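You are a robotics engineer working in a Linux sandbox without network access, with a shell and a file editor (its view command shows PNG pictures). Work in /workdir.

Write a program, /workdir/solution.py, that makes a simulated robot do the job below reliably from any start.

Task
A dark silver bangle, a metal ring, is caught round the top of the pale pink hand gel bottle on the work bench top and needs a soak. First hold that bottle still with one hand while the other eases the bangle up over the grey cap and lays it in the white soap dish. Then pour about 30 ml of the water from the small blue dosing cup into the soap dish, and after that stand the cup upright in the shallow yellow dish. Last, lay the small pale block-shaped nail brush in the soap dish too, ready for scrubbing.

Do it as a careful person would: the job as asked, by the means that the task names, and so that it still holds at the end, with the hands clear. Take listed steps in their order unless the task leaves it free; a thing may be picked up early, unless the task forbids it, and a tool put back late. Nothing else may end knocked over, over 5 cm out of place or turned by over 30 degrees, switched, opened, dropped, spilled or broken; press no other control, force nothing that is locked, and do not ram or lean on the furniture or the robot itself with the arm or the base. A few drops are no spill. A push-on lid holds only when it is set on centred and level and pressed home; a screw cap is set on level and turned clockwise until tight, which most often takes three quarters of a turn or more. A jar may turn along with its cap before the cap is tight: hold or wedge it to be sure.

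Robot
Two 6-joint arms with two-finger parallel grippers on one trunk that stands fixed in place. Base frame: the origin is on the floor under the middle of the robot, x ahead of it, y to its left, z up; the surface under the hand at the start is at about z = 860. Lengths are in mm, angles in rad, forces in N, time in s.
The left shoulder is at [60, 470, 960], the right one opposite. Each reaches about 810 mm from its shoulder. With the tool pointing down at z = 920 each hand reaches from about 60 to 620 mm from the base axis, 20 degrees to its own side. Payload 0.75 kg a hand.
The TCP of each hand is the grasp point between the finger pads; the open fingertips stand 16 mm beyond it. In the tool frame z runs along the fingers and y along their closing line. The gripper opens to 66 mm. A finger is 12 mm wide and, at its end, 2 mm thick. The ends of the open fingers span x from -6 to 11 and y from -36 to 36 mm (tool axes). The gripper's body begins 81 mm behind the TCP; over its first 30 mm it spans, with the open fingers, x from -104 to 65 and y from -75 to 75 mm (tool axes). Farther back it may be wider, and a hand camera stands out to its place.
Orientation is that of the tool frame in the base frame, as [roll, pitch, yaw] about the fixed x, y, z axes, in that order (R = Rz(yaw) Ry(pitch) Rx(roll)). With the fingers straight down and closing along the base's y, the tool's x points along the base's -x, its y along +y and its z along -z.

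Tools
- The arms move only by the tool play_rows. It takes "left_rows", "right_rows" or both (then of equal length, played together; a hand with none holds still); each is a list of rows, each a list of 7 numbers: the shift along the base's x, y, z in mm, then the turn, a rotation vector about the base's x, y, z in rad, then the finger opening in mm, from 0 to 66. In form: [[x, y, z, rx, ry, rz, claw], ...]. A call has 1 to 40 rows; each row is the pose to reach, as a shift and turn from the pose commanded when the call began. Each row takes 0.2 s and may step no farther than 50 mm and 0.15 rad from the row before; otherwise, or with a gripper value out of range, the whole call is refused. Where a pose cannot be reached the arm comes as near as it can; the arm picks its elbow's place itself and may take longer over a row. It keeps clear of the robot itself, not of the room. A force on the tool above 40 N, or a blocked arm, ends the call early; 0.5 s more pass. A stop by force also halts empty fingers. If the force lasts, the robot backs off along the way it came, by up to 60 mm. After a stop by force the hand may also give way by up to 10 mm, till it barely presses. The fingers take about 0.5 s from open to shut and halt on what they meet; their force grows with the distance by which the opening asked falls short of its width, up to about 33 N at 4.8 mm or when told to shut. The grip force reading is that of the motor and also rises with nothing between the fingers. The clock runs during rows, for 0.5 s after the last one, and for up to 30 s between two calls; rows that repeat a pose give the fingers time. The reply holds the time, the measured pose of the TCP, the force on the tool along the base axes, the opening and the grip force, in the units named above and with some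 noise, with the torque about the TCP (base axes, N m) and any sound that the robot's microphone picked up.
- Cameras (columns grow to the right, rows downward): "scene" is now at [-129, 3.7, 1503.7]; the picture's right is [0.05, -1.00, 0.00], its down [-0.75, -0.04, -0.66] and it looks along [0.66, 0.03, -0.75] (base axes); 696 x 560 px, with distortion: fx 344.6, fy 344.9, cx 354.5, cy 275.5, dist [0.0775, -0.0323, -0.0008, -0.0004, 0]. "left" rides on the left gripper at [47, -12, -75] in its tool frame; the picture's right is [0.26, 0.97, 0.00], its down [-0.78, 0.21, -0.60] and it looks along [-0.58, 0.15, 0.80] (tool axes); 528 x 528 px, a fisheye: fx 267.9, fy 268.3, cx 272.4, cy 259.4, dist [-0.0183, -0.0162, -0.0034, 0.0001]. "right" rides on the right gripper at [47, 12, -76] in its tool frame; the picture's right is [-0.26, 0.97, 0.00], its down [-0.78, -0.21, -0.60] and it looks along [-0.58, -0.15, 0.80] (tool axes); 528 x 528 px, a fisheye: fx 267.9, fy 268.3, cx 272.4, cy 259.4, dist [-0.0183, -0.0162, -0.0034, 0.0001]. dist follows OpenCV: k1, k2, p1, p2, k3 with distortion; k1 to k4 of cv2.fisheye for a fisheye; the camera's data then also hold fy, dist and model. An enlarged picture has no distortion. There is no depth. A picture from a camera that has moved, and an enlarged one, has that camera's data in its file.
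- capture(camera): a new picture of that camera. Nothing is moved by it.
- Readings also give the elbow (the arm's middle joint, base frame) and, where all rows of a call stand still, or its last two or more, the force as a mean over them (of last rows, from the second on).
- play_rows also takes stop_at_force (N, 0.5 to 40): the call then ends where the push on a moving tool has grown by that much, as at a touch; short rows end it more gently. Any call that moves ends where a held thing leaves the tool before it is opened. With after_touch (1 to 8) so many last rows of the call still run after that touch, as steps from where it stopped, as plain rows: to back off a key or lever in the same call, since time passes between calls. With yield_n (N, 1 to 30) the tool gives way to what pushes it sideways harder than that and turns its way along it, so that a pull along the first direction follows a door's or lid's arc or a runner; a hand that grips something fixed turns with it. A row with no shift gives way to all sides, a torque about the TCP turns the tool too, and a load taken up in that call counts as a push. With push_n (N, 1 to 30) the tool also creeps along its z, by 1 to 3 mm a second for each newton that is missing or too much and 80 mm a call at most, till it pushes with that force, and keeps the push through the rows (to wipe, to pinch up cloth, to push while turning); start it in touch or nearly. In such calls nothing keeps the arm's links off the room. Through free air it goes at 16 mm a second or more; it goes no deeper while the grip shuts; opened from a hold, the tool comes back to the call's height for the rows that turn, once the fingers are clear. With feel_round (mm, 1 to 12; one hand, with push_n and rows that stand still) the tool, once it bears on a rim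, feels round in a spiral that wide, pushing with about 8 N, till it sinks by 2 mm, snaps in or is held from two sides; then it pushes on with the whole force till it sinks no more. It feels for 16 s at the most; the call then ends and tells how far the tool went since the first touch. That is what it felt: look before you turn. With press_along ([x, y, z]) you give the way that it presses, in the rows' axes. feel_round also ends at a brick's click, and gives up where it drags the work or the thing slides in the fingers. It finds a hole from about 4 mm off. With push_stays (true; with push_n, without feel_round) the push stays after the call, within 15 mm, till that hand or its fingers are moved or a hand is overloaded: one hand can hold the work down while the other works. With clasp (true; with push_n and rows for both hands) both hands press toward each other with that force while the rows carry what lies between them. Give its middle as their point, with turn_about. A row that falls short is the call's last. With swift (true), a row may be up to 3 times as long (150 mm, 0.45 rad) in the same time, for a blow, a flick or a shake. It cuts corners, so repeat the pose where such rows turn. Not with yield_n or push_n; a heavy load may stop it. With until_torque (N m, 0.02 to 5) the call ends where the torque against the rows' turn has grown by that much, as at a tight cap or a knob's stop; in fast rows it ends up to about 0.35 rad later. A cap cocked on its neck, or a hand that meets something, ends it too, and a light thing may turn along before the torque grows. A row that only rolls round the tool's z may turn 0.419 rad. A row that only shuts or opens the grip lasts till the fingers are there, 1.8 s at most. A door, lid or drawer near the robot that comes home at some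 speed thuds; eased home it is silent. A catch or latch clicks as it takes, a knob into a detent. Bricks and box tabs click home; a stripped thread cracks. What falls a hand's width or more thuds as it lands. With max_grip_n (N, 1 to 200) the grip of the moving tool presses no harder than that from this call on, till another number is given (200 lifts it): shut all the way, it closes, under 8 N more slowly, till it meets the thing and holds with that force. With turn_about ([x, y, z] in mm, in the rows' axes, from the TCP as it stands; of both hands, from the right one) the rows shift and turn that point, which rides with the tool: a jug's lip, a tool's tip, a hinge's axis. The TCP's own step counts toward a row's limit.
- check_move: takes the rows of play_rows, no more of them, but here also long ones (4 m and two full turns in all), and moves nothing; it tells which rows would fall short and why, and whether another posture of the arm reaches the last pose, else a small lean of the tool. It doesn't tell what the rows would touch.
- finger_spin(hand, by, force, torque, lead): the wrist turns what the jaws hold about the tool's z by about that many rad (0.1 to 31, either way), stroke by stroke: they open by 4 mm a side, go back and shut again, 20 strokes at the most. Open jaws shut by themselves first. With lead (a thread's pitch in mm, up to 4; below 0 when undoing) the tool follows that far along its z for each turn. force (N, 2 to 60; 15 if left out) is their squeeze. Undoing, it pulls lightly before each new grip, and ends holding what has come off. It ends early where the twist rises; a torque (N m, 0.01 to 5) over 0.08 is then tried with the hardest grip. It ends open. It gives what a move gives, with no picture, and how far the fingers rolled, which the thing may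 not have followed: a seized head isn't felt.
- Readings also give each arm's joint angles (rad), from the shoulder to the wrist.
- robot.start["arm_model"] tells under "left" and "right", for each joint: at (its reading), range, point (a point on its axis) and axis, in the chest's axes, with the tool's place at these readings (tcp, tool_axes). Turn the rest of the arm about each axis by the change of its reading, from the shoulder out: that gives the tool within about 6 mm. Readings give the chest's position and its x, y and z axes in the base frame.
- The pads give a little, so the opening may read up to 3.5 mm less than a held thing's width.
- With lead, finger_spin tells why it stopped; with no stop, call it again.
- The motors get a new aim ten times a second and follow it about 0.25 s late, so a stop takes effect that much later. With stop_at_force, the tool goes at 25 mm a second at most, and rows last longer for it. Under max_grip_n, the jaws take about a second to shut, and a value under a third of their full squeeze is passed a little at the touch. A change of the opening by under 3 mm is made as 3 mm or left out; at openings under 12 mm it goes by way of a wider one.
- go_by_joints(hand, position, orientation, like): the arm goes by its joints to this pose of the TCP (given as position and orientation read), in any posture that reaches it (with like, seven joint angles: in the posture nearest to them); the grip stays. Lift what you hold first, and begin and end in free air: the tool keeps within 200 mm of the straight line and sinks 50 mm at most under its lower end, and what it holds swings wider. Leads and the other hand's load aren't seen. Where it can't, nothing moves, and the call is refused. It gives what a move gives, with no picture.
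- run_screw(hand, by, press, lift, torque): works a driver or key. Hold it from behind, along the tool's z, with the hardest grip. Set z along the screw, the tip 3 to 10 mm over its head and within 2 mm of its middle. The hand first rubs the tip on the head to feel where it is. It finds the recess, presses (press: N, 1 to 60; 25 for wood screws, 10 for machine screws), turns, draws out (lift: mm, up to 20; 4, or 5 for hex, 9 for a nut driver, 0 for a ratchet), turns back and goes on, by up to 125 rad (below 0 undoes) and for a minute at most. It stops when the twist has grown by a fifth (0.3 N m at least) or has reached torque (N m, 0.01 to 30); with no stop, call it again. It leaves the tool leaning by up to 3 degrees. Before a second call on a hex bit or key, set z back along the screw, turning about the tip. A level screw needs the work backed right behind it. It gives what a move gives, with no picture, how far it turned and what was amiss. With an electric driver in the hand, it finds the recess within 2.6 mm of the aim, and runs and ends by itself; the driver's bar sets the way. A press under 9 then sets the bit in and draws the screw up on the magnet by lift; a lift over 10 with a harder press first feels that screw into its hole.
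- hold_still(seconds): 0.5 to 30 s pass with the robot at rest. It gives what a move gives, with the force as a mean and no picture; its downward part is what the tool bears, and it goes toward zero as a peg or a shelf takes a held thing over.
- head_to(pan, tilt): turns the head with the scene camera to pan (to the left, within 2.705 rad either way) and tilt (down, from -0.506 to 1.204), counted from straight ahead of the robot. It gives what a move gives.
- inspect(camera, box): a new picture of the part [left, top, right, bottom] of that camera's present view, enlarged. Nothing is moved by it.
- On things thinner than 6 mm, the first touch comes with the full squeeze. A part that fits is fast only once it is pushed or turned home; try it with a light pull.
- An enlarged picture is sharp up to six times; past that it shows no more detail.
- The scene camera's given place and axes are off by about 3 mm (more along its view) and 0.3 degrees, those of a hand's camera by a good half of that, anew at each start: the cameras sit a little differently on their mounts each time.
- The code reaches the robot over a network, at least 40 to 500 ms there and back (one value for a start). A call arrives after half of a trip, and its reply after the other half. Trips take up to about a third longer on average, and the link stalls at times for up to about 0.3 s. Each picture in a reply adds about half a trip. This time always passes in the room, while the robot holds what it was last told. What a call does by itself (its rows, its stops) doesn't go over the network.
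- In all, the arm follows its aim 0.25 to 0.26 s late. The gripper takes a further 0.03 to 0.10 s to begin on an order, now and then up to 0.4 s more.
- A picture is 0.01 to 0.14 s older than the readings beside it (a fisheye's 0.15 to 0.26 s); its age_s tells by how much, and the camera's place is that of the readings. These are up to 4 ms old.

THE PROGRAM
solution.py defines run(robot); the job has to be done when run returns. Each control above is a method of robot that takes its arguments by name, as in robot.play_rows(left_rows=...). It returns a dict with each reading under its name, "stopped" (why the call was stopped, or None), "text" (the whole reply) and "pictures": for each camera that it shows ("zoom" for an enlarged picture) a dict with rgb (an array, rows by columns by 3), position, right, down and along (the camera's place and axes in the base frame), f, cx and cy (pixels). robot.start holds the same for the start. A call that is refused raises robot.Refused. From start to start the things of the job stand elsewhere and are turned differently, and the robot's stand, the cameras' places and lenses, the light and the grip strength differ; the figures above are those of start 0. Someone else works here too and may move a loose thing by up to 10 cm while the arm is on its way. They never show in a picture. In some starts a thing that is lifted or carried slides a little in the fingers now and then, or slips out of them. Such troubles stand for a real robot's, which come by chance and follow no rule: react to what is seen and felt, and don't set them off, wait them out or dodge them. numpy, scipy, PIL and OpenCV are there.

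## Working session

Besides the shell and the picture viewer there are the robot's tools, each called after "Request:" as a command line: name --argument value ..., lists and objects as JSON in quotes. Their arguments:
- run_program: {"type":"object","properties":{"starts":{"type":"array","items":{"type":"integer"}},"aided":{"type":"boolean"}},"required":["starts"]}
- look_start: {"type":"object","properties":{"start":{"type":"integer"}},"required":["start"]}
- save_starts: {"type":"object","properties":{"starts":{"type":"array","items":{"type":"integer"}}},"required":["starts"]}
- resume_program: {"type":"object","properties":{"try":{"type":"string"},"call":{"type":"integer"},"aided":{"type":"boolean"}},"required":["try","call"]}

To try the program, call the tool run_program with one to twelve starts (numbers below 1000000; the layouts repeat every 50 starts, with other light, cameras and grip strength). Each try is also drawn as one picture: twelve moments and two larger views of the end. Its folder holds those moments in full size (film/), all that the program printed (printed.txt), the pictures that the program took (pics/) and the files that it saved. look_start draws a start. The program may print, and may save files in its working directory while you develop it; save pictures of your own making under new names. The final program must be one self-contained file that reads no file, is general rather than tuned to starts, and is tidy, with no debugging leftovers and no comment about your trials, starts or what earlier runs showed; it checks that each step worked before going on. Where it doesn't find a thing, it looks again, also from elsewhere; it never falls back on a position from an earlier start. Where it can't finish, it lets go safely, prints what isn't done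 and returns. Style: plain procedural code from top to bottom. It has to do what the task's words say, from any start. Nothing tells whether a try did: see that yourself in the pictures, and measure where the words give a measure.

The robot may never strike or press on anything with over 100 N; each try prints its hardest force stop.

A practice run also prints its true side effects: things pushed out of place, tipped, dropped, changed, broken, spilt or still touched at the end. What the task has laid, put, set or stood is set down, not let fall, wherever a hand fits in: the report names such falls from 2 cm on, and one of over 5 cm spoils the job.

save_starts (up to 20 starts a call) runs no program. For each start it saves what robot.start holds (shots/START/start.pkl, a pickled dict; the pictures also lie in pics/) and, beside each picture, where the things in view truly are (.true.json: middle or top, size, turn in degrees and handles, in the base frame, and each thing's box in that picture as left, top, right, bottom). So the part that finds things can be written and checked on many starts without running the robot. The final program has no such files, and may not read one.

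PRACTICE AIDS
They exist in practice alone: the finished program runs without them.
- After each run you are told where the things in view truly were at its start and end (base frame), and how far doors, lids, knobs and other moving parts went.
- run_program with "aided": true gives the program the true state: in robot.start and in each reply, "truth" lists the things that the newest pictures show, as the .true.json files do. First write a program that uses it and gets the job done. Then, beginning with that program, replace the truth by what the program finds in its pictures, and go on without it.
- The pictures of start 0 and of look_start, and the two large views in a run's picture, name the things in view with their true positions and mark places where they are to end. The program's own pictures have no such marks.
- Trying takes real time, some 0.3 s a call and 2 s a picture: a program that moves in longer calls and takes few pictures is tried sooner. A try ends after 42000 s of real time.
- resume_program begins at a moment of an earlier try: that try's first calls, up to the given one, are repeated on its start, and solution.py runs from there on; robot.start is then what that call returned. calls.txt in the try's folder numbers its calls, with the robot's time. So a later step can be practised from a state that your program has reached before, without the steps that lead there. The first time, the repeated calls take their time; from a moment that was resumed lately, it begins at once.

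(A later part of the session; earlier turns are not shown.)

```bash
cd /workdir; python3 -c "
import pickle, json
s=pickle.load(open('shots/0/start.pkl','rb'))
for k,v in s.items():
    if k=='pictures':
        for c,p in v.items(): print(c,{a:(b if a!='rgb' else b.shape) for a,b in p.items()})
    else: print(k,repr(v))
for i in range(20):
    seen={}
    for c in ['scene','left','right']:
        for t in json.load(open(f'shots/{i}/pics/000_{c}.true.json'))['things']:
            if 'centre' in t: seen[(t['name'],tuple(t['centre']))]=t
    print('---',i)
    for k,t in seen.items():
        print('  ',t['name'],t['centre'],t['size'],t['yaw'],t['tilt'],t['foot_top_z'])
" | head -330
```

```text
stopped None
text 'time: 0.0\nleft_position: [311.0, 170.4, 1112.9]\nleft_orientation: [3.133, -0.005, 3.142]\nleft_contact_force: [-1.1, 0.7, 0.1]\nleft_wrist_torque: [-0.01, -0.03, 0.0]\nleft_width: 66.0\nleft_grip_force: 0.0\nleft_joint angles: [0.873, 0.136, 0.0, 1.222, 0.0, 1.794, 0.873]\nleft_elbow: [123.8, 394.0, 1249.0]\nright_position: [275.2, -92.0, 1111.6]\nright_orientation: [-3.129, -0.007, -3.14]\nright_contact_force: [0.0, -1.3, -0.1]\nright_wrist_torque: [0.04, -0.02, 0.03]\nright_width: 66.0\nright_grip_force: 0.0\nright_joint angles: [1.052, 0.316, 0.0, 0.969, 0.002, 1.871, 1.052]\nright_elbow: [133.8, -340.2, 1226.9]\nchest position: [0.0, -0.1, 960.1]\nchest axes: [[1.0, 0.0004, 0.0], [-0.0004, 1.0, 0.0], [0.0, 0.0, 1.0]]\nhead pan, tilt: [0.049, 0.852]'
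time 0.0
left_position [311.0, 170.4, 1112.9]
left_orientation [3.133, -0.005, 3.142]
left_contact_force [-1.1, 0.7, 0.1]
left_wrist_torque [-0.01, -0.03, 0.0]
left_width 66.0
left_grip_force 0.0
left_joint angles [0.873, 0.136, 0.0, 1.222, 0.0, 1.794, 0.873]
left_elbow [123.8, 394.0, 1249.0]
right_position [275.2, -92.0, 1111.6]
right_orientation [-3.129, -0.007, -3.14]
right_contact_force [0.0, -1.3, -0.1]
right_wrist_torque [0.04, -0.02, 0.03]
right_width 66.0
right_grip_force 0.0
right_joint angles [1.052, 0.316, 0.0, 0.969, 0.002, 1.871, 1.052]
right_elbow [133.8, -340.2, 1226.9]
chest position [0.0, -0.1, 960.1]
chest axes [[1.0, 0.0004, 0.0], [-0.0004, 1.0, 0.0], [0.0, 0.0, 1.0]]
head pan, tilt [0.049, 0.852]
scene {'position': array([-129. ,    3.7, 1503.7]), 'right': array([ 0.0485, -0.9988,  0.    ]), 'down': array([-0.7514, -0.0365, -0.6589]), 'along': array([ 0.6581,  0.032 , -0.7523]), 'f': 344.6, 'cx': 354.5, 'cy': 275.5, 'fy': 344.9, 'dist': array([ 0.0775, -0.0323, -0.0008, -0.0004,  0.    ]), 'model': 'radial', 'age_s': 0.014, 'rgb': (560, 696, 3)}
right {'position': array([ 228.5,  -78.3, 1187.3]), 'right': array([ 0.2547,  0.9669, -0.014 ]), 'down': array([ 0.7806, -0.197 ,  0.5933]), 'along': array([ 0.5708, -0.162 , -0.8049]), 'f': 267.9, 'cx': 272.4, 'cy': 259.4, 'fy': 268.3, 'dist': array([-0.0183, -0.0162, -0.0034,  0.0001]), 'model': 'fisheye', 'age_s': 0.181, 'rgb': (528, 528, 3)}
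left {'position': array([ 265.2,  157.5, 1188.5]), 'right': array([-0.2573,  0.9663,  0.0094]), 'down': array([0.7793, 0.2018, 0.5932]), 'along': array([ 0.5713,  0.1598, -0.805 ]), 'f': 267.9, 'cx': 272.4, 'cy': 259.4, 'fy': 268.3, 'dist': array([-0.0183, -0.0162, -0.0034,  0.0001]), 'model': 'fisheye', 'age_s': 0.236, 'rgb': (528, 528, 3)}
arm_model {'left': {'at': [0.87336, 0.13648, 0.0, 1.22138, -0.00035, 1.79437, 0.87284], 'range': [[-3.05433, 3.05433], [-1.81514, 1.22173], [0.0, 0.0], [0.03491, 3.10669], [-3.05433, 3.05433], [-1.8326, 2.19911], [-3.05433, 3.05433]], 'point': [[60.0, 470.0, -48.0], [60.0, 470.0, 0.0], [60.0, 470.0, 0.0], [124.1, 393.5, 289.1], [249.7, 243.7, 331.4], [312.4, 168.8, 352.5], [311.7, 169.6, 247.8]], 'axis': [[0.0, 0.0, -1.0], [0.7665, 0.6423, 0.0], [0.0, 0.0, 0.0], [0.7665, 0.6423, 0.0], [-0.6278, 0.7491, -0.2114], [0.7664, 0.6423, 0.0003], [0.0066, -0.0083, 0.9999]], 'slides': [False, False, False, False, False, False, False], 'tcp': [311.2, 170.4, 152.8], 'tool_axes': [[-1.0, -0.0005, 0.0058], [-0.0004, 1.0, 0.0084], [-0.0058, 0.0083, -0.9999]]}, 'right': {'at': [1.05331, 0.31573, 0.0, 0.96918, 0.00105, 1.87082, 1.05191], 'range': [[-3.05433, 3.05433], [-1.81514, 1.22173], [0.0, 0.0], [0.03491, 3.10669], [-3.05433, 3.05433], [-1.8326, 2.19911], [-3.05433, 3.05433]], 'point': [[60.0, -470.0, -48.1], [60.0, -470.0, 0.0], [60.0, -470.0, 0.0], [134.1, -339.9, 266.7], [229.0, -173.1, 323.1], [276.5, -89.7, 351.3], [275.7, -91.0, 246.5]], 'axis': [[0.0, 0.0, 1.0], [-0.869, 0.4948, 0.0], [0.0, 0.0, 0.0], [-0.869, 0.4948, 0.0], [0.4747, 0.8338, 0.2819], [-0.8692, 0.4945, 0.001], [-0.0079, -0.0119, -0.9999]], 'slides': [False, False, False, False, False, False, False], 'tcp': [275.0, -92.1, 151.5], 'tool_axes': [[-1.0, -0.0008, 0.0071], [-0.0008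, 0.9999, -0.0119], [-0.0071, -0.0119, -0.9999]]}}
--- 0
   hand gel bottle [440.0, -150.0, 926.0] [58.0, 58.0, 133.0] 90.0 0 [860.0, 993.0]
   silver bangle [440.0, -150.0, 955.0] [73.0, 75.0, 14.0] 90.0 0 [948.0, 962.0]
   dosing cup [464.0, 169.0, 888.0] [52.0, 51.0, 55.0] -3.0 0 [860.0, 915.0]
   soap dish [391.0, 39.0, 883.0] [116.0, 90.0, 47.0] -10.0 0 [860.0, 907.0]
   nail brush [325.0, -62.0, 866.0] [50.0, 24.0, 13.0] -158.0 0 [860.0, 873.0]
   hand gel bottle cap [440.0, -150.0, 988.0] [31.0, 31.0, 16.0] 90.0 0 [980.0, 996.0]
   coin dish [331.0, 188.0, 870.0] [110.0, 80.0, 20.0] -151.0 0 [860.0, 880.0]
   measuring jug [600.0, 100.0, 932.0] [173.0, 120.0, 145.0] -170.0 0 [860.0, 1005.0]
   folded glasses [560.0, 290.0, 881.0] [138.0, 50.0, 41.0] -98.0 0 [860.0, 901.0]
   rechargeable battery [570.0, -120.0, 885.0] [14.0, 14.0, 50.0] 90.0 0 [860.0, 910.0]
   rechargeable battery [570.0, -220.0, 885.0] [14.0, 14.0, 50.0] 90.0 0 [860.0, 910.0]
   rechargeable battery [550.0, -270.0, 885.0] [14.0, 14.0, 50.0] 90.0 0 [860.0, 910.0]
   gum shield [663.0, 206.0, 867.0] [57.0, 33.0, 18.0] 110.0 0 [858.0, 877.0]
   rechargeable battery [570.0, -320.0, 885.0] [14.0, 14.0, 50.0] 90.0 0 [860.0, 910.0]
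--- 1
   hand gel bottle [490.0, -150.0, 926.0] [58.0, 58.0, 133.0] 90.0 0 [860.0, 993.0]
   silver bangle [490.0, -150.0, 955.0] [73.0, 75.0, 14.0] 90.0 0 [948.0, 962.0]
   dosing cup [465.0, 212.0, 888.0] [52.0, 51.0, 55.0] -172.0 0 [860.0, 915.0]
   soap dish [490.0, 20.0, 883.0] [116.0, 90.0, 47.0] 90.0 0 [860.0, 907.0]
   nail brush [348.0, -123.0, 866.0] [50.0, 24.0, 13.0] 25.0 0 [860.0, 873.0]
   coin dish [366.0, 61.0, 870.0] [110.0, 80.0, 20.0] 174.0 0 [860.0, 880.0]
   hand gel bottle cap [490.0, -150.0, 988.0] [31.0, 31.0, 16.0] 90.0 0 [980.0, 996.0]
   rechargeable battery [600.0, -170.0, 885.0] [14.0, 14.0, 50.0] 90.0 0 [860.0, 910.0]
   measuring jug [650.0, 100.0, 932.0] [173.0, 120.0, 145.0] -170.0 0 [860.0, 1005.0]
   folded glasses [610.0, 290.0, 881.0] [138.0, 50.0, 41.0] -98.0 0 [860.0, 901.0]
   rechargeable battery [620.0, -120.0, 885.0] [14.0, 14.0, 50.0] 90.0 0 [860.0, 910.0]
--- 2
   hand gel bottle [440.0, -200.0, 926.0] [58.0, 58.0, 133.0] 90.0 0 [860.0, 993.0]
   silver bangle [440.0, -200.0, 955.0] [73.0, 75.0, 14.0] 90.0 0 [948.0, 962.0]
   dosing cup [329.0, 177.0, 888.0] [52.0, 51.0, 55.0] -158.0 0 [860.0, 915.0]
   soap dish [444.0, 87.0, 883.0] [116.0, 90.0, 47.0] 88.0 0 [860.0, 907.0]
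   nail brush [326.0, -247.0, 866.0] [50.0, 24.0, 13.0] -92.0 0 [860.0, 873.0]
   hand gel bottle cap [440.0, -200.0, 988.0] [31.0, 31.0, 16.0] 90.0 0 [980.0, 996.0]
   coin dish [291.0, 14.0, 870.0] [110.0, 80.0, 20.0] 135.0 0 [860.0, 880.0]
   rechargeable battery [550.0, -220.0, 885.0] [14.0, 14.0, 50.0] 90.0 0 [860.0, 910.0]
   rechargeable battery [570.0, -170.0, 885.0] [14.0, 14.0, 50.0] 90.0 0 [860.0, 910.0]
   rechargeable battery [570.0, -270.0, 885.0] [14.0, 14.0, 50.0] 90.0 0 [860.0, 910.0]
   rechargeable battery [550.0, -320.0, 885.0] [14.0, 14.0, 50.0] 90.0 0 [860.0, 910.0]
   measuring jug [600.0, 50.0, 932.0] [173.0, 120.0, 145.0] -170.0 0 [860.0, 1005.0]
   folded glasses [560.0, 240.0, 881.0] [138.0, 50.0, 41.0] -98.0 0 [860.0, 901.0]
   rechargeable battery [570.0, -370.0, 885.0] [14.0, 14.0, 50.0] 90.0 0 [860.0, 910.0]
--- 3
   hand gel bottle [490.0, -150.0, 926.0] [58.0, 58.0, 133.0] 90.0 0 [860.0, 993.0]
   silver bangle [490.0, -150.0, 955.0] [73.0, 75.0, 14.0] 90.0 0 [948.0, 962.0]
   dosing cup [520.0, 252.0, 888.0] [52.0, 51.0, 55.0] 25.0 0 [860.0, 915.0]
   soap dish [490.0, 20.0, 883.0] [116.0, 90.0, 47.0] 90.0 0 [860.0, 907.0]
   nail brush [392.0, -164.0, 866.0] [50.0, 24.0, 13.0] 80.0 0 [860.0, 873.0]
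   hand gel bottle cap [490.0, -150.0, 988.0] [31.0, 31.0, 16.0] 90.0 0 [980.0, 996.0]
   coin dish [377.0, 95.0, 870.0] [110.0, 80.0, 20.0] -71.0 0 [860.0, 880.0]
   rechargeable battery [600.0, -170.0, 885.0] [14.0, 14.0, 50.0] 90.0 0 [860.0, 910.0]
   rechargeable battery [600.0, -270.0, 885.0] [14.0, 14.0, 50.0] 90.0 0 [860.0, 910.0]
   rechargeable battery [620.0, -120.0, 885.0] [14.0, 14.0, 50.0] 90.0 0 [860.0, 910.0]
   rechargeable battery [620.0, -220.0, 885.0] [14.0, 14.0, 50.0] 90.0 0 [860.0, 910.0]
   rechargeable battery [620.0, -320.0, 885.0] [14.0, 14.0, 50.0] 90.0 0 [860.0, 910.0]
   measuring jug [650.0, 100.0, 932.0] [173.0, 120.0, 145.0] -170.0 0 [860.0, 1005.0]
   folded glasses [610.0, 290.0, 881.0] [138.0, 50.0, 41.0] -98.0 0 [860.0, 901.0]
--- 4
   hand gel bottle [440.0, -200.0, 926.0] [58.0, 58.0, 133.0] 90.0 0 [860.0, 993.0]
   silver bangle [440.0, -200.0, 955.0] [73.0, 75.0, 14.0] 90.0 0 [948.0, 962.0]
   dosing cup [469.0, 185.0, 888.0] [52.0, 51.0, 55.0] 66.0 0 [860.0, 915.0]
   soap dish [440.0, -30.0, 883.0] [116.0, 90.0, 47.0] 90.0 0 [860.0, 907.0]
   nail brush [309.0, -47.0, 866.0] [50.0, 24.0, 13.0] 28.0 0 [860.0, 873.0]
   hand gel bottle cap [440.0, -200.0, 988.0] [31.0, 31.0, 16.0] 90.0 0 [980.0, 996.0]
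   coin dish [307.0, 199.0, 870.0] [110.0, 80.0, 20.0] 36.0 0 [860.0, 880.0]
   measuring jug [600.0, 50.0, 932.0] [173.0, 120.0, 145.0] -170.0 0 [860.0, 1005.0]
   rechargeable battery [570.0, -170.0, 885.0] [14.0, 14.0, 50.0] 90.0 0 [860.0, 910.0]
   folded glasses [560.0, 240.0, 881.0] [138.0, 50.0, 41.0] -98.0 0 [860.0, 901.0]
   rechargeable battery [570.0, -270.0, 885.0] [14.0, 14.0, 50.0] 90.0 0 [860.0, 910.0]
   rechargeable battery [550.0, -320.0, 885.0] [14.0, 14.0, 50.0] 90.0 0 [860.0, 910.0]
--- 5
   hand gel bottle [440.0, -150.0, 926.0] [58.0, 58.0, 133.0] 90.0 0 [860.0, 993.0]
   silver bangle [440.0, -150.0, 955.0] [73.0, 75.0, 14.0] 90.0 0 [948.0, 962.0]
   dosing cup [456.0, 210.0, 888.0] [52.0, 51.0, 55.0] 76.0 0 [860.0, 915.0]
   soap dish [360.0, 39.0, 883.0] [116.0, 90.0, 47.0] -158.0 0 [860.0, 907.0]
   nail brush [348.0, -109.0, 866.0] [50.0, 24.0, 13.0] 83.0 0 [860.0, 873.0]
   hand gel bottle cap [440.0, -150.0, 988.0] [31.0, 31.0, 16.0] 90.0 0 [980.0, 996.0]
   coin dish [341.0, 206.0, 870.0] [110.0, 80.0, 20.0] 34.0 0 [860.0, 880.0]
   measuring jug [600.0, 100.0, 932.0] [173.0, 120.0, 145.0] -170.0 0 [860.0, 1005.0]
   rechargeable battery [570.0, -120.0, 885.0] [14.0, 14.0, 50.0] 90.0 0 [860.0, 910.0]
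   rechargeable battery [550.0, -270.0, 885.0] [14.0, 14.0, 50.0] 90.0 0 [860.0, 910.0]
   rechargeable battery [570.0, -220.0, 885.0] [14.0, 14.0, 50.0] 90.0 0 [860.0, 910.0]
   folded glasses [560.0, 290.0, 881.0] [138.0, 50.0, 41.0] -98.0 0 [860.0, 901.0]
   rechargeable battery [570.0, -320.0, 885.0] [14.0, 14.0, 50.0] 90.0 0 [860.0, 910.0]
--- 6
   hand gel bottle [440.0, -200.0, 926.0] [58.0, 58.0, 133.0] 90.0 0 [860.0, 993.0]
   silver bangle [440.0, -200.0, 955.0] [73.0, 75.0, 14.0] 90.0 0 [948.0, 962.0]
   dosing cup [457.0, 193.0, 888.0] [52.0, 51.0, 55.0] -58.0 0 [860.0, 915.0]
   soap dish [509.0, -83.0, 883.0] [116.0, 90.0, 47.0] -1.0 0 [860.0, 907.0]
   nail brush [274.0, -38.0, 866.0] [50.0, 24.0, 13.0] 60.0 0 [860.0, 873.0]
   hand gel bottle cap [440.0, -200.0, 988.0] [31.0, 31.0, 16.0] 90.0 0 [980.0, 996.0]
   coin dish [315.0, 93.0, 870.0] [110.0, 80.0, 20.0] -53.0 0 [860.0, 880.0]
   rechargeable battery [550.0, -220.0, 885.0] [14.0, 14.0, 50.0] 90.0 0 [860.0, 910.0]
   rechargeable battery [570.0, -170.0, 885.0] [14.0, 14.0, 50.0] 90.0 0 [860.0, 910.0]
   rechargeable battery [570.0, -270.0, 885.0] [14.0, 14.0, 50.0] 90.0 0 [860.0, 910.0]
   rechargeable battery [550.0, -320.0, 885.0] [14.0, 14.0, 50.0] 90.0 0 [860.0, 910.0]
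   measuring jug [600.0, 50.0, 932.0] [173.0, 120.0, 145.0] -170.0 0 [860.0, 1005.0]
   rechargeable battery [570.0, -370.0, 885.0] [14.0, 14.0, 50.0] 90.0 0 [860.0, 910.0]
   folded glasses [560.0, 240.0, 881.0] [138.0, 50.0, 41.0] -98.0 0 [860.0, 901.0]
--- 7
   hand gel bottle [440.0, -150.0, 926.0] [58.0, 58.0, 133.0] 90.0 0 [860.0, 993.0]
   silver bangle [440.0, -150.0, 955.0] [73.0, 75.0, 14.0] 90.0 0 [948.0, 962.0]
   dosing cup [428.0, 256.0, 888.0] [52.0, 51.0, 55.0] 141.0 0 [860.0, 915.0]
   soap dish [440.0, 20.0, 883.0] [116.0, 90.0, 47.0] 90.0 0 [860.0, 907.0]
   nail brush [279.0, -91.0, 866.0] [50.0, 24.0, 13.0] 156.0 0 [860.0, 873.0]
   hand gel bottle cap [440.0, -150.0, 988.0] [31.0, 31.0, 16.0] 90.0 0 [980.0, 996.0]
   coin dish [306.0, 191.0, 870.0] [110.0, 80.0, 20.0] 18.0 0 [860.0, 880.0]
   rechargeable battery [570.0, -120.0, 885.0] [14.0, 14.0, 50.0] 90.0 0 [860.0, 910.0]
   rechargeable battery [570.0, -220.0, 885.0] [14.0, 14.0, 50.0] 90.0 0 [860.0, 910.0]
   measuring jug [600.0, 100.0, 932.0] [173.0, 120.0, 145.0] -170.0 0 [860.0, 1005.0]
   rechargeable battery [550.0, -270.0, 885.0] [14.0, 14.0, 50.0] 90.0 0 [860.0, 910.0]
   folded glasses [560.0, 290.0, 881.0] [138.0, 50.0, 41.0] -98.0 0 [860.0, 901.0]
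   rechargeable battery [570.0, -320.0, 885.0] [14.0, 14.0, 50.0] 90.0 0 [860.0, 910.0]
--- 8
   hand gel bottle [490.0, -100.0, 926.0] [58.0, 58.0, 133.0] 90.0 0 [860.0, 993.0]
   silver bangle [490.0, -100.0, 955.0] [73.0, 75.0, 14.0] 90.0 0 [948.0, 962.0]
   dosing cup [519.0, 335.0, 888.0] [52.0, 51.0, 55.0] -68.0 0 [860.0, 915.0]
   soap dish [529.0, 8.0, 883.0] [116.0, 90.0, 47.0] -10.0 0 [860.0, 907.0]
   nail brush [420.0, -123.0, 866.0] [50.0, 24.0, 13.0] 36.0 0 [860.0, 873.0]
   coin dish [398.0, 213.0, 870.0] [110.0, 80.0, 20.0] -82.0 0 [860.0, 880.0]
   hand gel bottle cap [490.0, -100.0, 988.0] [31.0, 31.0, 16.0] 90.0 0 [980.0, 996.0]
   soda cup [620.0, -690.0, 900.0] [72.0, 70.0, 80.0] 90.0 0 [860.0, 940.0]
   travel pot [610.0, -595.0, 892.0] [56.0, 56.0, 65.0] 90.0 0 [860.0, 925.0]
   refill pot [630.0, -510.0, 900.0] [66.0, 66.0, 80.0] 90.0 0 [860.0, 940.0]
   kitchen scale [655.0, -870.0, 869.0] [170.0, 220.0, 18.0] 0.0 0 [860.0, 878.0]
--- 9
   hand gel bottle [440.0, -200.0, 926.0] [58.0, 58.0, 133.0] 90.0 0 [860.0, 993.0]
   silver bangle [440.0, -200.0, 955.0] [73.0, 75.0, 14.0] 90.0 0 [948.0, 962.0]
   dosing cup [431.0, 178.0, 888.0] [52.0, 51.0, 55.0] 113.0 0 [860.0, 915.0]
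   soap dish [424.0, -61.0, 883.0] [116.0, 90.0, 47.0] -95.0 0 [860.0, 907.0]
   nail brush [310.0, -103.0, 866.0] [50.0, 24.0, 13.0] -34.0 0 [860.0, 873.0]
   hand gel bottle cap [440.0, -200.0, 988.0] [31.0, 31.0, 16.0] 90.0 0 [980.0, 996.0]
   coin dish [321.0, 123.0, 870.0] [110.0, 80.0, 20.0] 16.0 0 [860.0, 880.0]
   rechargeable battery [550.0, -220.0, 885.0] [14.0, 14.0, 50.0] 90.0 0 [860.0, 910.0]
   rechargeable battery [570.0, -170.0, 885.0] [14.0, 14.0, 50.0] 90.0 0 [860.0, 910.0]
   rechargeable battery [570.0, -270.0, 885.0] [14.0, 14.0, 50.0] 90.0 0 [860.0, 910.0]
   rechargeable battery [550.0, -320.0, 885.0] [14.0, 14.0, 50.0] 90.0 0 [860.0, 910.0]
   measuring jug [600.0, 50.0, 932.0] [173.0, 120.0, 145.0] -170.0 0 [860.0, 1005.0]
   rechargeable battery [570.0, -370.0, 885.0] [14.0, 14.0, 50.0] 90.0 0 [860.0, 910.0]
   folded glasses [560.0, 240.0, 881.0] [138.0, 50.0, 41.0] -98.0 0 [860.0, 901.0]
--- 10
   hand gel bottle [490.0, -100.0, 926.0] [58.0, 58.0, 133.0] 90.0 0 [860.0, 993.0]
   silver bangle [490.0, -100.0, 955.0] [73.0, 75.0, 14.0] 90.0 0 [948.0, 962.0]
   dosing cup [509.0, 310.0, 888.0] [52.0, 51.0, 55.0] 44.0 0 [860.0, 915.0]
   soap dish [461.0, 65.0, 883.0] [116.0, 90.0, 47.0] -2.0 0 [860.0, 907.0]
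   nail brush [334.0, -137.0, 866.0] [50.0, 24.0, 13.0] -106.0 0 [860.0, 873.0]
   hand gel bottle cap [490.0, -100.0, 988.0] [31.0, 31.0, 16.0] 90.0 0 [980.0, 996.0]
   coin dish [344.0, 238.0, 870.0] [110.0, 80.0, 20.0] -180.0 0 [860.0, 880.0]
   rechargeable battery [600.0, -120.0, 885.0] [14.0, 14.0, 50.0] 90.0 0 [860.0, 910.0]
   measuring jug [650.0, 150.0, 932.0] [173.0, 120.0, 145.0] -170.0 0 [860.0, 1005.0]
   folded glasses [610.0, 340.0, 881.0] [138.0, 50.0, 41.0] -98.0 0 [860.0, 901.0]
   rechargeable battery [620.0, -70.0, 885.0] [14.0, 14.0, 50.0] 90.0 0 [860.0, 910.0]
   rechargeable battery [600.0, -220.0, 885.0] [14.0, 14.0, 50.0] 90.0 0 [860.0, 910.0]
   rechargeable battery [620.0, -170.0, 885.0] [14.0, 14.0, 50.0] 90.0 0 [860.0, 910.0]
--- 11
   hand gel bottle [390.0, -150.0, 926.0] [58.0, 58.0, 133.0] 90.0 0 [860.0, 993.0]
   silver bangle [390.0, -150.0, 955.0] [73.0, 75.0, 14.0] 90.0 0 [948.0, 962.0]
   dosing cup [337.0, 224.0, 888.0] [52.0, 51.0, 55.0] -3.0 0 [860.0, 915.0]
   soap dish [368.0, -18.0, 883.0] [116.0, 90.0, 47.0] -158.0 0 [860.0, 907.0]
   nail brush [258.0, -46.0, 866.0] [50.0, 24.0, 13.0] 58.0 0 [860.0, 873.0]
   hand gel bottle cap [390.0, -150.0, 988.0] [31.0, 31.0, 16.0] 90.0 0 [980.0, 996.0]
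   coin dish [275.0, 132.0, 870.0] [110.0, 80.0, 20.0] -5.0 0 [860.0, 880.0]
   rechargeable battery [500.0, -170.0, 885.0] [14.0, 14.0, 50.0] 90.0 0 [860.0, 910.0]
   measuring jug [550.0, 100.0, 932.0] [173.0, 120.0, 145.0] -170.0 0 [860.0, 1005.0]
   rechargeable battery [520.0, -120.0, 885.0] [14.0, 14.0, 50.0] 90.0 0 [860.0, 910.0]
   rechargeable battery [520.0, -220.0, 885.0] [14.0, 14.0, 50.0] 90.0 0 [860.0, 910.0]
   rechargeable battery [500.0, -270.0, 885.0] [14.0, 14.0, 50.0] 90.0 0 [860.0, 910.0]
   folded glasses [510.0, 290.0, 881.0] [138.0, 50.0, 41.0] -98.0 0 [860.0, 901.0]
   rechargeable battery [520.0, -320.0, 885.0] [14.0, 14.0, 50.0] 90.0 0 [860.0, 910.0]
--- 12
   hand gel bottle [440.0, -150.0, 926.0] [58.0, 58.0, 133.0] 90.0 0 [860.0, 993.0]
   silver bangle [440.0, -150.0, 955.0] [73.0, 75.0, 14.0] 90.0 0 [948.0, 962.0]
   dosing cup [463.0, 161.0, 888.0] [52.0, 51.0, 55.0] -98.0 0 [860.0, 915.0]
   soap dish [437.0, 7.0, 883.0] [116.0, 90.0, 47.0] 95.0 0 [860.0, 907.0]
   nail brush [307.0, 44.0, 866.0] [50.0, 24.0, 13.0] 152.0 0 [860.0, 873.0]
   hand gel bottle cap [440.0, -150.0, 988.0] [31.0, 31.0, 16.0] 90.0 0 [980.0, 996.0]
   coin dish [334.0, 159.0, 870.0] [110.0, 80.0, 20.0] 14.0 0 [860.0, 880.0]
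   rechargeable battery [550.0, -170.0, 885.0] [14.0, 14.0, 50.0] 90.0 0 [860.0, 910.0]
   rechargeable battery [570.0, -120.0, 885.0] [14.0, 14.0, 50.0] 90.0 0 [860.0, 910.0]
   measuring jug [600.0, 100.0, 932.0] [173.0, 120.0, 145.0] -170.0 0 [860.0, 1005.0]
   rechargeable battery [570.0, -220.0, 885.0] [14.0, 14.0, 50.0] 90.0 0 [860.0, 910.0]
   rechargeable battery [550.0, -270.0, 885.0] [14.0, 14.0, 50.0] 90.0 0 [860.0, 910.0]
   folded glasses [560.0, 290.0, 881.0] [138.0, 50.0, 41.0] -98.0 0 [860.0, 901.0]
   rechargeable battery [570.0, -320.0, 885.0] [14.0, 14.0, 50.0] 90.0 0 [860.0, 910.0]
--- 13
   hand gel bottle [490.0, -200.0, 926.0] [58.0, 58.0, 133.0] 90.0 0 [860.0, 993.0]
   silver bangle [490.0, -200.0, 955.0] [73.0, 75.0, 14.0] 90.0 0 [948.0, 962.0]
   dosing cup [462.0, 237.0, 888.0] [52.0, 51.0, 55.0] 122.0 0 [860.0, 915.0]
   soap dish [488.0, -82.0, 883.0] [116.0, 90.0, 47.0] -91.0 0 [860.0, 907.0]
   nail brush [369.0, -109.0, 866.0] [50.0, 24.0, 13.0] 134.0 0 [860.0, 873.0]
   hand gel bottle cap [490.0, -200.0, 988.0] [31.0, 31.0, 16.0] 90.0 0 [980.0, 996.0]
   coin dish [332.0, -12.0, 870.0] [110.0, 80.0, 20.0] 176.0 0 [860.0, 880.0]
   rechargeable battery [600.0, -220.0, 885.0] [14.0, 14.0, 50.0] 90.0 0 [860.0, 910.0]
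   rechargeable battery [620.0, -170.0, 885.0] [14.0, 14.0, 50.0] 90.0 0 [860.0, 910.0]
   rechargeable battery [620.0, -270.0, 885.0] [14.0, 14.0, 50.0] 90.0 0 [860.0, 910.0]
   rechargeable battery [600.0, -320.0, 885.0] [14.0, 14.0, 50.0] 90.0 0 [860.0, 910.0]
   folded glasses [610.0, 240.0, 881.0] [138.0, 50.0, 41.0] -98.0 0 [860.0, 901.0]
   measuring jug [650.0, 50.0, 932.0] [173.0, 120.0, 145.0] -170.0 0 [860.0, 1005.0]
   rechargeable battery [620.0, -370.0, 885.0] [14.0, 14.0, 50.0] 90.0 0 [860.0, 910.0]
--- 14
   hand gel bottle [490.0, -150.0, 926.0] [58.0, 58.0, 133.0] 90.0 0 [860.0, 993.0]
   silver bangle [490.0, -150.0, 955.0] [73.0, 75.0, 14.0] 90.0 0 [948.0, 962.0]
   dosing cup [471.0, 93.0, 888.0] [52.0, 51.0, 55.0] 109.0 0 [860.0, 915.0]
   soap dish [424.0, -21.0, 883.0] [116.0, 90.0, 47.0] -105.0 0 [860.0, 907.0]
   nail brush [540.0, -77.0, 866.0] [50.0, 24.0, 13.0] -140.0 0 [860.0, 873.0]
   coin dish [439.0, 248.0, 870.0] [110.0, 80.0, 20.0] -17.0 0 [860.0, 880.0]
   hand gel bottle cap [490.0, -150.0, 988.0] [31.0, 31.0, 16.0] 90.0 0 [980.0, 996.0]
   soda cup [620.0, -740.0, 900.0] [72.0, 70.0, 80.0] 90.0 0 [860.0, 940.0]
   travel pot [610.0, -645.0, 892.0] [56.0, 56.0, 65.0] 90.0 0 [860.0, 925.0]
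   refill pot [630.0, -560.0, 900.0] [66.0, 66.0, 80.0] 90.0 0 [860.0, 940.0]
   measuring jug [650.0, 100.0, 932.0] [173.0, 120.0, 145.0] -170.0 0 [860.0, 1005.0]
   kitchen scale [655.0, -920.0, 869.0] [170.0, 220.0, 18.0] 0.0 0 [860.0, 878.0]
--- 15
   hand gel bottle [440.0, -200.0, 926.0] [58.0, 58.0, 133.0] 90.0 0 [860.0, 993.0]
   silver bangle [440.0, -200.0, 955.0] [73.0, 75.0, 14.0] 90.0 0 [948.0, 962.0]
   dosing cup [454.0, 223.0, 888.0] [52.0, 51.0, 55.0] -149.0 0 [860.0, 915.0]
   soap dish [440.0, -30.0, 883.0] [116.0, 90.0, 47.0] 90.0 0 [860.0, 907.0]
   nail brush [301.0, -163.0, 866.0] [50.0, 24.0, 13.0] -90.0 0 [860.0, 873.0]
   hand gel bottle cap [440.0, -200.0, 988.0] [31.0, 31.0, 16.0] 90.0 0 [980.0, 996.0]
   coin dish [306.0, 5.0, 870.0] [110.0, 80.0, 20.0] -148.0 0 [860.0, 880.0]
   rechargeable battery [550.0, -220.0, 885.0] [14.0, 14.0, 50.0] 90.0 0 [860.0, 910.0]
   rechargeable battery [570.0, -170.0, 885.0] [14.0, 14.0, 50.0] 90.0 0 [860.0, 910.0]
   rechargeable battery [570.0, -270.0, 885.0] [14.0, 14.0, 50.0] 90.0 0 [860.0, 910.0]
   rechargeable battery [550.0, -320.0, 885.0] [14.0, 14.0, 50.0] 90.0 0 [860.0, 910.0]
   measuring jug [600.0, 50.0, 932.0] [173.0, 120.0, 145.0] -170.0 0 [860.0, 1005.0]
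   folded glasses [560.0, 240.0, 881.0] [138.0, 50.0, 41.0] -98.0 0 [860.0, 901.0]
   rechargeable battery [570.0, -370.0, 885.0] [14.0, 14.0, 50.0] 90.0 0 [860.0, 910.0]
--- 16
   hand gel bottle [490.0, -150.0, 926.0] [58.0, 58.0, 133.0] 90.0 0 [860.0, 993.0]
   silver bangle [490.0, -150.0, 955.0] [73.0, 75.0, 14.0] 90.0 0 [948.0, 962.0]
   dosing cup [489.0, 166.0, 888.0] [52.0, 51.0, 55.0] 123.0 0 [860.0, 915.0]
   soap dish [490.0, 20.0, 883.0] [116.0, 90.0, 47.0] 90.0 0 [860.0, 907.0]
   nail brush [322.0, -154.0, 866.0] [50.0, 24.0, 13.0] 4.0 0 [860.0, 873.0]
   hand gel bottle cap [490.0, -150.0, 988.0] [31.0, 31.0, 16.0] 90.0 0 [980.0, 996.0]
   coin dish [353.0, 116.0, 870.0] [110.0, 80.0, 20.0] -85.0 0 [860.0, 880.0]
   rechargeable battery [600.0, -170.0, 885.0] [14.0, 14.0, 50.0] 90.0 0 [860.0, 910.0]
   rechargeable battery [600.0, -270.0, 885.0] [14.0, 14.0, 50.0] 90.0 0 [860.0, 910.0]
   rechargeable battery [620.0, -120.0, 885.0] [14.0, 14.0, 50.0] 90.0 0 [860.0, 910.0]
   rechargeable battery [620.0, -220.0, 885.0] [14.0, 14.0, 50.0] 90.0 0 [860.0, 910.0]
   rechargeable battery [620.0, -320.0, 885.0] [14.0, 14.0, 50.0] 90.0 0 [860.0, 910.0]
   measuring jug [650.0, 100.0, 932.0] [173.0, 120.0, 145.0] -170.0 0 [860.0, 1005.0]
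--- 17
   hand gel bottle [440.0, -150.0, 926.0] [58.0, 58.0, 133.0] 90.0 0 [860.0, 993.0]
   silver bangle [440.0, -150.0, 955.0] [73.0, 75.0, 14.0] 90.0 0 [948.0, 962.0]
   dosing cup [456.0, 197.0, 888.0] [52.0, 51.0, 55.0] 26.0 0 [860.0, 915.0]
   soap dish [435.0, -17.0, 883.0] [116.0, 90.0, 47.0] -91.0 0 [860.0, 907.0]
   nail brush [337.0, -113.0, 866.0] [50.0, 24.0, 13.0] -26.0 0 [860.0, 873.0]
   hand gel bottle cap [440.0, -150.0, 988.0] [31.0, 31.0, 16.0] 90.0 0 [980.0, 996.0]
   coin dish [322.0, 81.0, 870.0] [110.0, 80.0, 20.0] -98.0 0 [860.0, 880.0]
   rechargeable battery [550.0, -170.0, 885.0] [14.0, 14.0, 50.0] 90.0 0 [860.0, 910.0]
   rechargeable battery [550.0, -270.0, 885.0] [14.0, 14.0, 50.0] 90.0 0 [860.0, 910.0]
   rechargeable battery [570.0, -220.0, 885.0] [14.0, 14.0, 50.0] 90.0 0 [860.0, 910.0]
   rechargeable battery [570.0, -120.0, 885.0] [14.0, 14.0, 50.0] 90.0 0 [860.0, 910.0]
   rechargeable battery [570.0, -320.0, 885.0] [14.0, 14.0, 50.0] 90.0 0 [860.0, 910.0]
   measuring jug [600.0, 100.0, 932.0] [173.0, 120.0, 145.0] -170.0 0 [860.0, 1005.0]
   folded glasses [560.0, 290.0, 881.0] [138.0, 50.0, 41.0] -98.0 0 [860.0, 901.0]
--- 18
   hand gel bottle [490.0, -150.0, 926.0] [58.0, 58.0, 133.0] 90.0 0 [860.0, 993.0]
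   silver bangle [490.0, -150.0, 955.0] [73.0, 75.0, 14.0] 90.0 0 [948.0, 962.0]
   dosing cup [485.0, 133.0, 888.0] [52.0, 51.0, 55.0] 6.0 0 [860.0, 915.0]
   soap dish [490.0, 20.0, 883.0] [116.0, 90.0, 47.0] 90.0 0 [860.0, 907.0]
   nail brush [346.0, -28.0, 866.0] [50.0, 24.0, 13.0] 0.0 0 [860.0, 873.0]
   coin dish [327.0, 95.0, 870.0] [110.0, 80.0, 20.0] -82.0 0 [860.0, 880.0]
   hand gel bottle cap [490.0, -150.0, 988.0] [31.0, 31.0, 16.0] 90.0 0 [980.0, 996.0]
   measuring jug [650.0, 100.0, 932.0] [173.0, 120.0, 145.0] -170.0 0 [860.0, 1005.0]
   travel pot [610.0, -645.0, 892.0] [56.0, 56.0, 65.0] 90.0 0 [860.0, 925.0]
   folded glasses [610.0, 290.0, 881.0] [138.0, 50.0, 41.0] -98.0 0 [860.0, 901.0]
   soda cup [620.0, -740.0, 900.0] [72.0, 70.0, 80.0] 90.0 0 [860.0, 940.0]
--- 19
   hand gel bottle [490.0, -200.0, 926.0] [58.0, 58.0, 133.0] 90.0 0 [860.0, 993.0]
   silver bangle [490.0, -200.0, 955.0] [73.0, 75.0, 14.0] 90.0 0 [948.0, 962.0]
   dosing cup [463.0, 220.0, 888.0] [52.0, 51.0, 55.0] 145.0 0 [860.0, 915.0]
   soap dish [482.0, -67.0, 883.0] [116.0, 90.0, 47.0] 77.0 0 [860.0, 907.0]
   nail brush [318.0, -175.0, 866.0] [50.0, 24.0, 13.0] -2.0 0 [860.0, 873.0]
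   hand gel bottle cap [490.0, -200.0, 988.0] [31.0, 31.0, 16.0] 90.0 0 [980.0, 996.0]
   coin dish [413.0, 96.0, 870.0] [110.0, 80.0, 20.0] 128.0 0 [860.0, 880.0]
   rechargeable battery [600.0, -220.0, 885.0] [14.0, 14.0, 50.0] 90.0 0 [860.0, 910.0]
   rechargeable battery [620.0, -170.0, 885.0] [14.0, 14.0, 50.0] 90.0 0 [860.0, 910.0]
   rechargeable battery [600.0, -320.0, 885.0] [14.0, 14.0, 50.0] 90.0 0 [860.0, 910.0]
   rechargeable battery [620.0, -270.0, 885.0] [14.0, 14.0, 50.0] 90.0 0 [860.0, 910.0]
   folded glasses [610.0, 240.0, 881.0] [138.0, 50.0, 41.0] -98.0 0 [860.0, 901.0]
   measuring jug [650.0, 50.0, 932.0] [173.0, 120.0, 145.0] -170.0 0 [860.0, 1005.0]
   rechargeable battery [620.0, -370.0, 885.0] [14.0, 14.0, 50.0] 90.0 0 [860.0, 910.0]
```

Request:
save_starts --starts '[40,41,42,43,44,45,46,47,48,49]'

```text
shots/40: start.pkl, pics/000_scene.true.json, pics/000_right.true.json, pics/000_left.true.json
shots/41: start.pkl, pics/000_scene.true.json, pics/000_right.true.json, pics/000_left.true.json
shots/42: start.pkl, pics/000_scene.true.json, pics/000_right.true.json, pics/000_left.true.json
shots/43: start.pkl, pics/000_scene.true.json, pics/000_right.true.json, pics/000_left.true.json
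shots/44: start.pkl, pics/000_scene.true.json, pics/000_right.true.json, pics/000_left.true.json
shots/45: start.pkl, pics/000_scene.true.json, pics/000_right.true.json, pics/000_left.true.json
shots/46: start.pkl, pics/000_scene.true.json, pics/000_right.true.json, pics/000_left.true.json
shots/47: start.pkl, pics/000_scene.true.json, pics/000_right.true.json, pics/000_left.true.json
shots/48: start.pkl, pics/000_scene.true.json, pics/000_right.true.json, pics/000_left.true.json
shots/49: start.pkl, pics/000_scene.true.json, pics/000_right.true.json, pics/000_left.true.json
```

```bash
cd /workdir; mkdir -p dev view; cat > dev/summ.py <<'E'
import pickle, json, numpy as np
N={'hand gel bottle':'B','soap dish':'S','dosing cup':'C','coin dish':'Y','nail brush':'N'}
for i in range(50):
    seen={}
    for c in ['scene','left','right']:
        for t in json.load(open(f'shots/{i}/pics/000_{c}.true.json'))['things']:
            if 'centre' in t: seen[t['name']]=t
    s=pickle.load(open(f'shots/{i}/start.pkl','rb'))
    print(i,' '.join(f"{N[n]}({seen[n]['centre'][0]:.0f},{seen[n]['centre'][1]:.0f},{seen[n]['yaw']:.0f})" if n in seen else N[n]+'?' for n in N), seen['soap dish']['foot_top_z'], [round(x) for x in s['left_position']],[round(x) for x in s['right_position']], s['head pan, tilt'], [round(x) for x in s['chest position']])
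E
python3 dev/summ.py
python3 -c "
import pickle,cv2,numpy as np
for g in range(2):
    ims=[pickle.load(open(f'shots/{i}/start.pkl','rb'))['pictures']['scene']['rgb'][80:400,100:640] for i in range(g*9,g*9+9)]
    m=np.vstack([np.hstack(ims[r*3:r*3+3]) for r in range(3)])
    cv2.imwrite(f'view/m{g}.png',m[:,:,::-1])
"
```

```text
0 B(440,-150,90) S(391,39,-10) C(464,169,-3) Y(331,188,-151) N(325,-62,-158) [860.0, 907.0] [311, 170, 1113] [275, -92, 1112] [0.049, 0.852] [0, 0, 960]
1 B(490,-150,90) S(490,20,90) C(465,212,-172) Y(366,61,174) N(348,-123,25) [860.0, 907.0] [263, 124, 1112] [263, -123, 1146] [0.166, 0.771] [0, 0, 960]
2 B(440,-200,90) S(444,87,88) C(329,177,-158) Y(291,14,135) N(326,-247,-92) [860.0, 907.0] [284, 62, 1111] [306, -179, 1113] [-0.298, 0.761] [0, 0, 960]
3 B(490,-150,90) S(490,20,90) C(520,252,25) Y(377,95,-71) N(392,-164,80) [860.0, 907.0] [270, 107, 1112] [314, -163, 1112] [-0.04, 0.897] [0, 0, 960]
4 B(440,-200,90) S(440,-30,90) C(469,185,66) Y(307,199,36) N(309,-47,28) [860.0, 907.0] [273, 100, 1112] [260, -130, 1112] [0.049, 1.019] [0, 0, 960]
5 B(440,-150,90) S(360,39,-158) C(456,210,76) Y(341,206,34) N(348,-109,83) [860.0, 907.0] [271, 105, 1112] [260, -128, 1112] [0.084, 1.014] [0, 0, 960]
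6 B(440,-200,90) S(509,-83,-1) C(457,193,-58) Y(315,93,-53) N(274,-38,60) [860.0, 907.0] [283, 65, 1111] [315, -162, 1112] [-0.014, 0.995] [0, 0, 960]
7 B(440,-150,90) S(440,20,90) C(428,256,141) Y(306,191,18) N(279,-91,156) [860.0, 907.0] [270, 108, 1137] [273, -99, 1112] [0.206, 0.787] [0, 0, 960]
8 B(490,-100,90) S(529,8,-10) C(519,335,-68) Y(398,213,-82) N(420,-123,36) [860.0, 907.0] [267, 115, 1145] [345, -699, 1100] [0.089, 0.963] [0, 0, 960]
9 B(440,-200,90) S(424,-61,-95) C(431,178,113) Y(321,123,16) N(310,-103,-34) [860.0, 907.0] [281, 76, 1135] [307, -176, 1113] [0.176, 0.785] [0, 0, 960]
10 B(490,-100,90) S(461,65,-2) C(509,310,44) Y(344,238,-180) N(334,-137,-106) [860.0, 907.0] [294, 198, 1113] [275, -93, 1112] [0.229, 0.665] [0, 0, 960]
11 B(390,-150,90) S(368,-18,-158) C(337,224,-3) Y(275,132,-5) N(258,-46,58) [860.0, 907.0] [277, 87, 1112] [267, -114, 1112] [0.115, 0.946] [0, 0, 960]
12 B(440,-150,90) S(437,7,95) C(463,161,-98) Y(334,159,14) N(307,44,152) [860.0, 907.0] [273, 100, 1112] [275, -92, 1111] [0.148, 1.011] [0, 0, 960]
13 B(490,-200,90) S(488,-82,-91) C(462,237,122) Y(332,-12,176) N(369,-109,134) [860.0, 907.0] [274, 95, 1112] [309, -173, 1112] [0.065, 0.81] [0, 0, 960]
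14 B(490,-150,90) S(424,-21,-105) C(471,93,109) Y(439,248,-17) N(540,-77,-140) [860.0, 907.0] [275, 92, 1112] [322, -726, 1100] [0.195, 0.925] [0, 0, 960]
15 B(440,-200,90) S(440,-30,90) C(454,223,-149) Y(306,5,-148) N(301,-163,-90) [860.0, 907.0] [273, 100, 1112] [304, -182, 1113] [-0.187, 1.03] [0, 0, 960]
16 B(490,-150,90) S(490,20,90) C(489,166,123) Y(353,116,-85) N(322,-154,4) [860.0, 907.0] [280, 76, 1112] [312, -167, 1112] [-0.195, 0.906] [0, 0, 960]
17 B(440,-150,90) S(435,-17,-91) C(456,197,26) Y(322,81,-98) N(337,-113,-26) [860.0, 907.0] [273, 100, 1112] [306, -179, 1113] [-0.016, 0.71] [0, 0, 960]
18 B(490,-150,90) S(490,20,90) C(485,133,6) Y(327,95,-82) N(346,-28,0) [860.0, 907.0] [275, 92, 1112] [253, -657, 1129] [0.005, 0.817] [0, 0, 960]
19 B(490,-200,90) S(482,-67,77) C(463,220,145) Y(413,96,128) N(318,-175,-2) [860.0, 907.0] [274, 94, 1112] [303, -184, 1143] [0.143, 0.724] [0, 0, 960]
20 B(440,-100,90) S(426,73,-10) C(357,309,66) Y(440,198,-90) N(261,-58,-117) [860.0, 907.0] [311, 170, 1112] [282, -68, 1111] [0.265, 0.927] [0, 0, 960]
21 B(490,-150,90) S(435,-14,165) C(457,255,36) Y(406,120,2) N(429,-170,87) [860.0, 907.0] [276, 92, 1135] [318, -729, 1099] [-0.12, 0.634] [0, 0, 960]
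22 B(440,-100,90) S(440,70,90) C(406,274,-76) Y(307,193,-72) N(281,36,64) [860.0, 907.0] [289, 205, 1143] [286, -52, 1112] [0.098, 0.803] [0, 0, 960]
23 B(440,-200,90) S(513,-86,2) C(422,126,-85) Y(318,112,-92) N(350,-101,88) [860.0, 907.0] [287, 45, 1111] [301, -186, 1149] [-0.314, 0.946] [0, 0, 960]
24 B(490,-100,90) S(490,70,90) C(512,305,-170) Y(410,283,105) N(384,81,117) [860.0, 907.0] [292, 202, 1150] [284, -62, 1111] [0.311, 0.932] [0, 0, 960]
25 B(390,-150,90) S(394,89,-92) C(326,225,-89) Y(268,-7,2) N(243,-163,-17) [860.0, 907.0] [274, 95, 1112] [275, -94, 1112] [0.112, 1.052] [0, 0, 960]
26 B(490,-100,90) S(483,49,-1) C(436,265,-179) Y(367,155,-87) N(339,-115,-50) [860.0, 907.0] [257, 135, 1135] [275, -91, 1112] [0.01, 0.916] [0, 0, 960]
27 B(390,-100,90) S(458,6,-11) C(410,304,57) Y(241,178,-162) N(309,58,-74) [860.0, 907.0] [261, 127, 1113] [273, -98, 1112] [0.209, 0.867] [0, 0, 960]
28 B(440,-100,90) S(488,7,-4) C(397,232,93) Y(291,278,-155) N(305,-84,-11) [860.0, 907.0] [297, 194, 1113] [271, -104, 1112] [-0.007, 0.97] [0, 0, 960]
29 B(440,-100,90) S(342,93,-169) C(477,276,158) Y(359,233,91) N(366,-136,-171) [860.0, 907.0] [303, 183, 1112] [284, -59, 1111] [0.229, 0.874] [0, 0, 960]
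30 B(390,-200,90) S(382,-83,77) C(351,189,105) Y(266,62,9) N(239,-89,11) [860.0, 907.0] [288, 42, 1112] [299, -189, 1113] [0.033, 1.009] [0, 0, 960]
31 B(440,-100,90) S(440,70,90) C(431,318,177) Y(297,187,39) N(366,68,92) [860.0, 907.0] [293, 200, 1113] [275, -88, 1112] [0.236, 0.812] [0, 0, 960]
32 B(390,-150,90) S(397,-41,-9) C(374,185,80) Y(260,90,3) N(319,-131,-10) [860.0, 907.0] [283, 67, 1112] [297, -193, 1113] [0.187, 0.88] [0, 0, 960]
33 B(440,-150,90) S(440,20,90) C(358,185,70) Y(333,61,-92) N(301,-73,142) [860.0, 907.0] [274, 96, 1111] [263, -122, 1113] [0.216, 0.855] [0, 0, 960]
34 B(390,-150,90) S(390,20,90) C(300,55,5) Y(273,179,-45) N(272,-31,48) [860.0, 907.0] [270, 105, 1112] [312, -170, 1113] [0.021, 0.997] [0, 0, 960]
35 B(440,-200,90) S(440,-30,90) C(437,148,-168) Y(308,45,-145) N(322,-120,170) [860.0, 907.0] [278, 85, 1112] [296, -194, 1113] [-0.084, 1.018] [0, 0, 960]
36 B(390,-100,90) S(377,61,79) C(422,315,148) Y(243,179,-126) N(264,48,180) [860.0, 907.0] [297, 194, 1113] [286, -51, 1111] [0.246, 1.037] [0, 0, 960]
37 B(440,-200,90) S(471,-99,9) C(476,198,159) Y(306,22,64) N(311,-132,-165) [860.0, 907.0] [284, 62, 1112] [290, -204, 1137] [-0.049, 0.733] [0, 0, 960]
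38 B(490,-150,90) S(457,30,-94) C(508,261,99) Y(379,265,-26) N(397,-86,-54) [860.0, 907.0] [268, 111, 1112] [343, -701, 1101] [0.183, 0.768] [0, 0, 960]
39 B(490,-150,90) S(490,20,90) C(503,186,-116) Y(340,50,-87) N(422,-114,40) [860.0, 907.0] [274, 97, 1112] [268, -111, 1136] [-0.028, 1.009] [0, 0, 960]
40 B(490,-200,90) S(442,-16,-90) C(502,172,-58) Y(334,130,119) N(537,-118,-172) [860.0, 907.0] [281, 72, 1112] [313, -167, 1112] [0.248, 0.661] [0, 0, 960]
41 B(440,-150,90) S(433,-12,-90) C(447,238,-159) Y(315,129,-130) N(331,-157,-10) [860.0, 907.0] [263, 122, 1134] [314, -164, 1112] [0.25, 0.784] [0, 0, 960]
42 B(440,-100,90) S(468,1,-91) C(394,323,-10) Y(294,203,48) N(322,57,58) [860.0, 907.0] [307, 177, 1112] [280, -77, 1111] [0.112, 1.033] [0, 0, 960]
43 B(390,-150,90) S(361,86,-16) C(408,244,112) Y(258,229,-46) N(221,-13,87) [860.0, 907.0] [302, 185, 1113] [282, -69, 1111] [-0.119, 0.902] [0, 0, 960]
44 B(390,-100,90) S(402,-3,6) C(373,221,14) Y(282,129,93) N(322,-130,-166) [860.0, 907.0] [259, 130, 1113] [269, -108, 1112] [0.152, 0.885] [0, 0, 960]
45 B(440,-100,90) S(440,56,91) C(465,299,150) Y(343,234,62) N(354,31,-148) [860.0, 907.0] [299, 190, 1113] [279, -77, 1112] [0.005, 0.698] [0, 0, 960]
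46 B(390,-200,90) S(392,-55,-87) C(365,129,-43) Y(249,-14,-70) N(292,-181,123) [860.0, 907.0] [397, 471, 1109] [290, -204, 1114] [-0.178, 0.958] [0, 0, 960]
47 B(490,-100,90) S(490,70,90) C(511,263,87) Y(333,60,-92) N(401,-41,-152) [860.0, 907.0] [305, 180, 1113] [345, -700, 1104] [0.091, 0.81] [0, 0, 960]
48 B(390,-100,90) S(395,84,-89) C(404,318,-115) Y(240,226,109) N(226,52,123) [860.0, 907.0] [297, 194, 1113] [288, -34, 1110] [0.093, 0.744] [0, 0, 960]
49 B(390,-150,90) S(332,31,133) C(391,273,151) Y(234,171,10) N(240,-175,6) [860.0, 907.0] [270, 107, 1112] [261, -127, 1112] [0.052, 0.977] [0, 0, 960]
```

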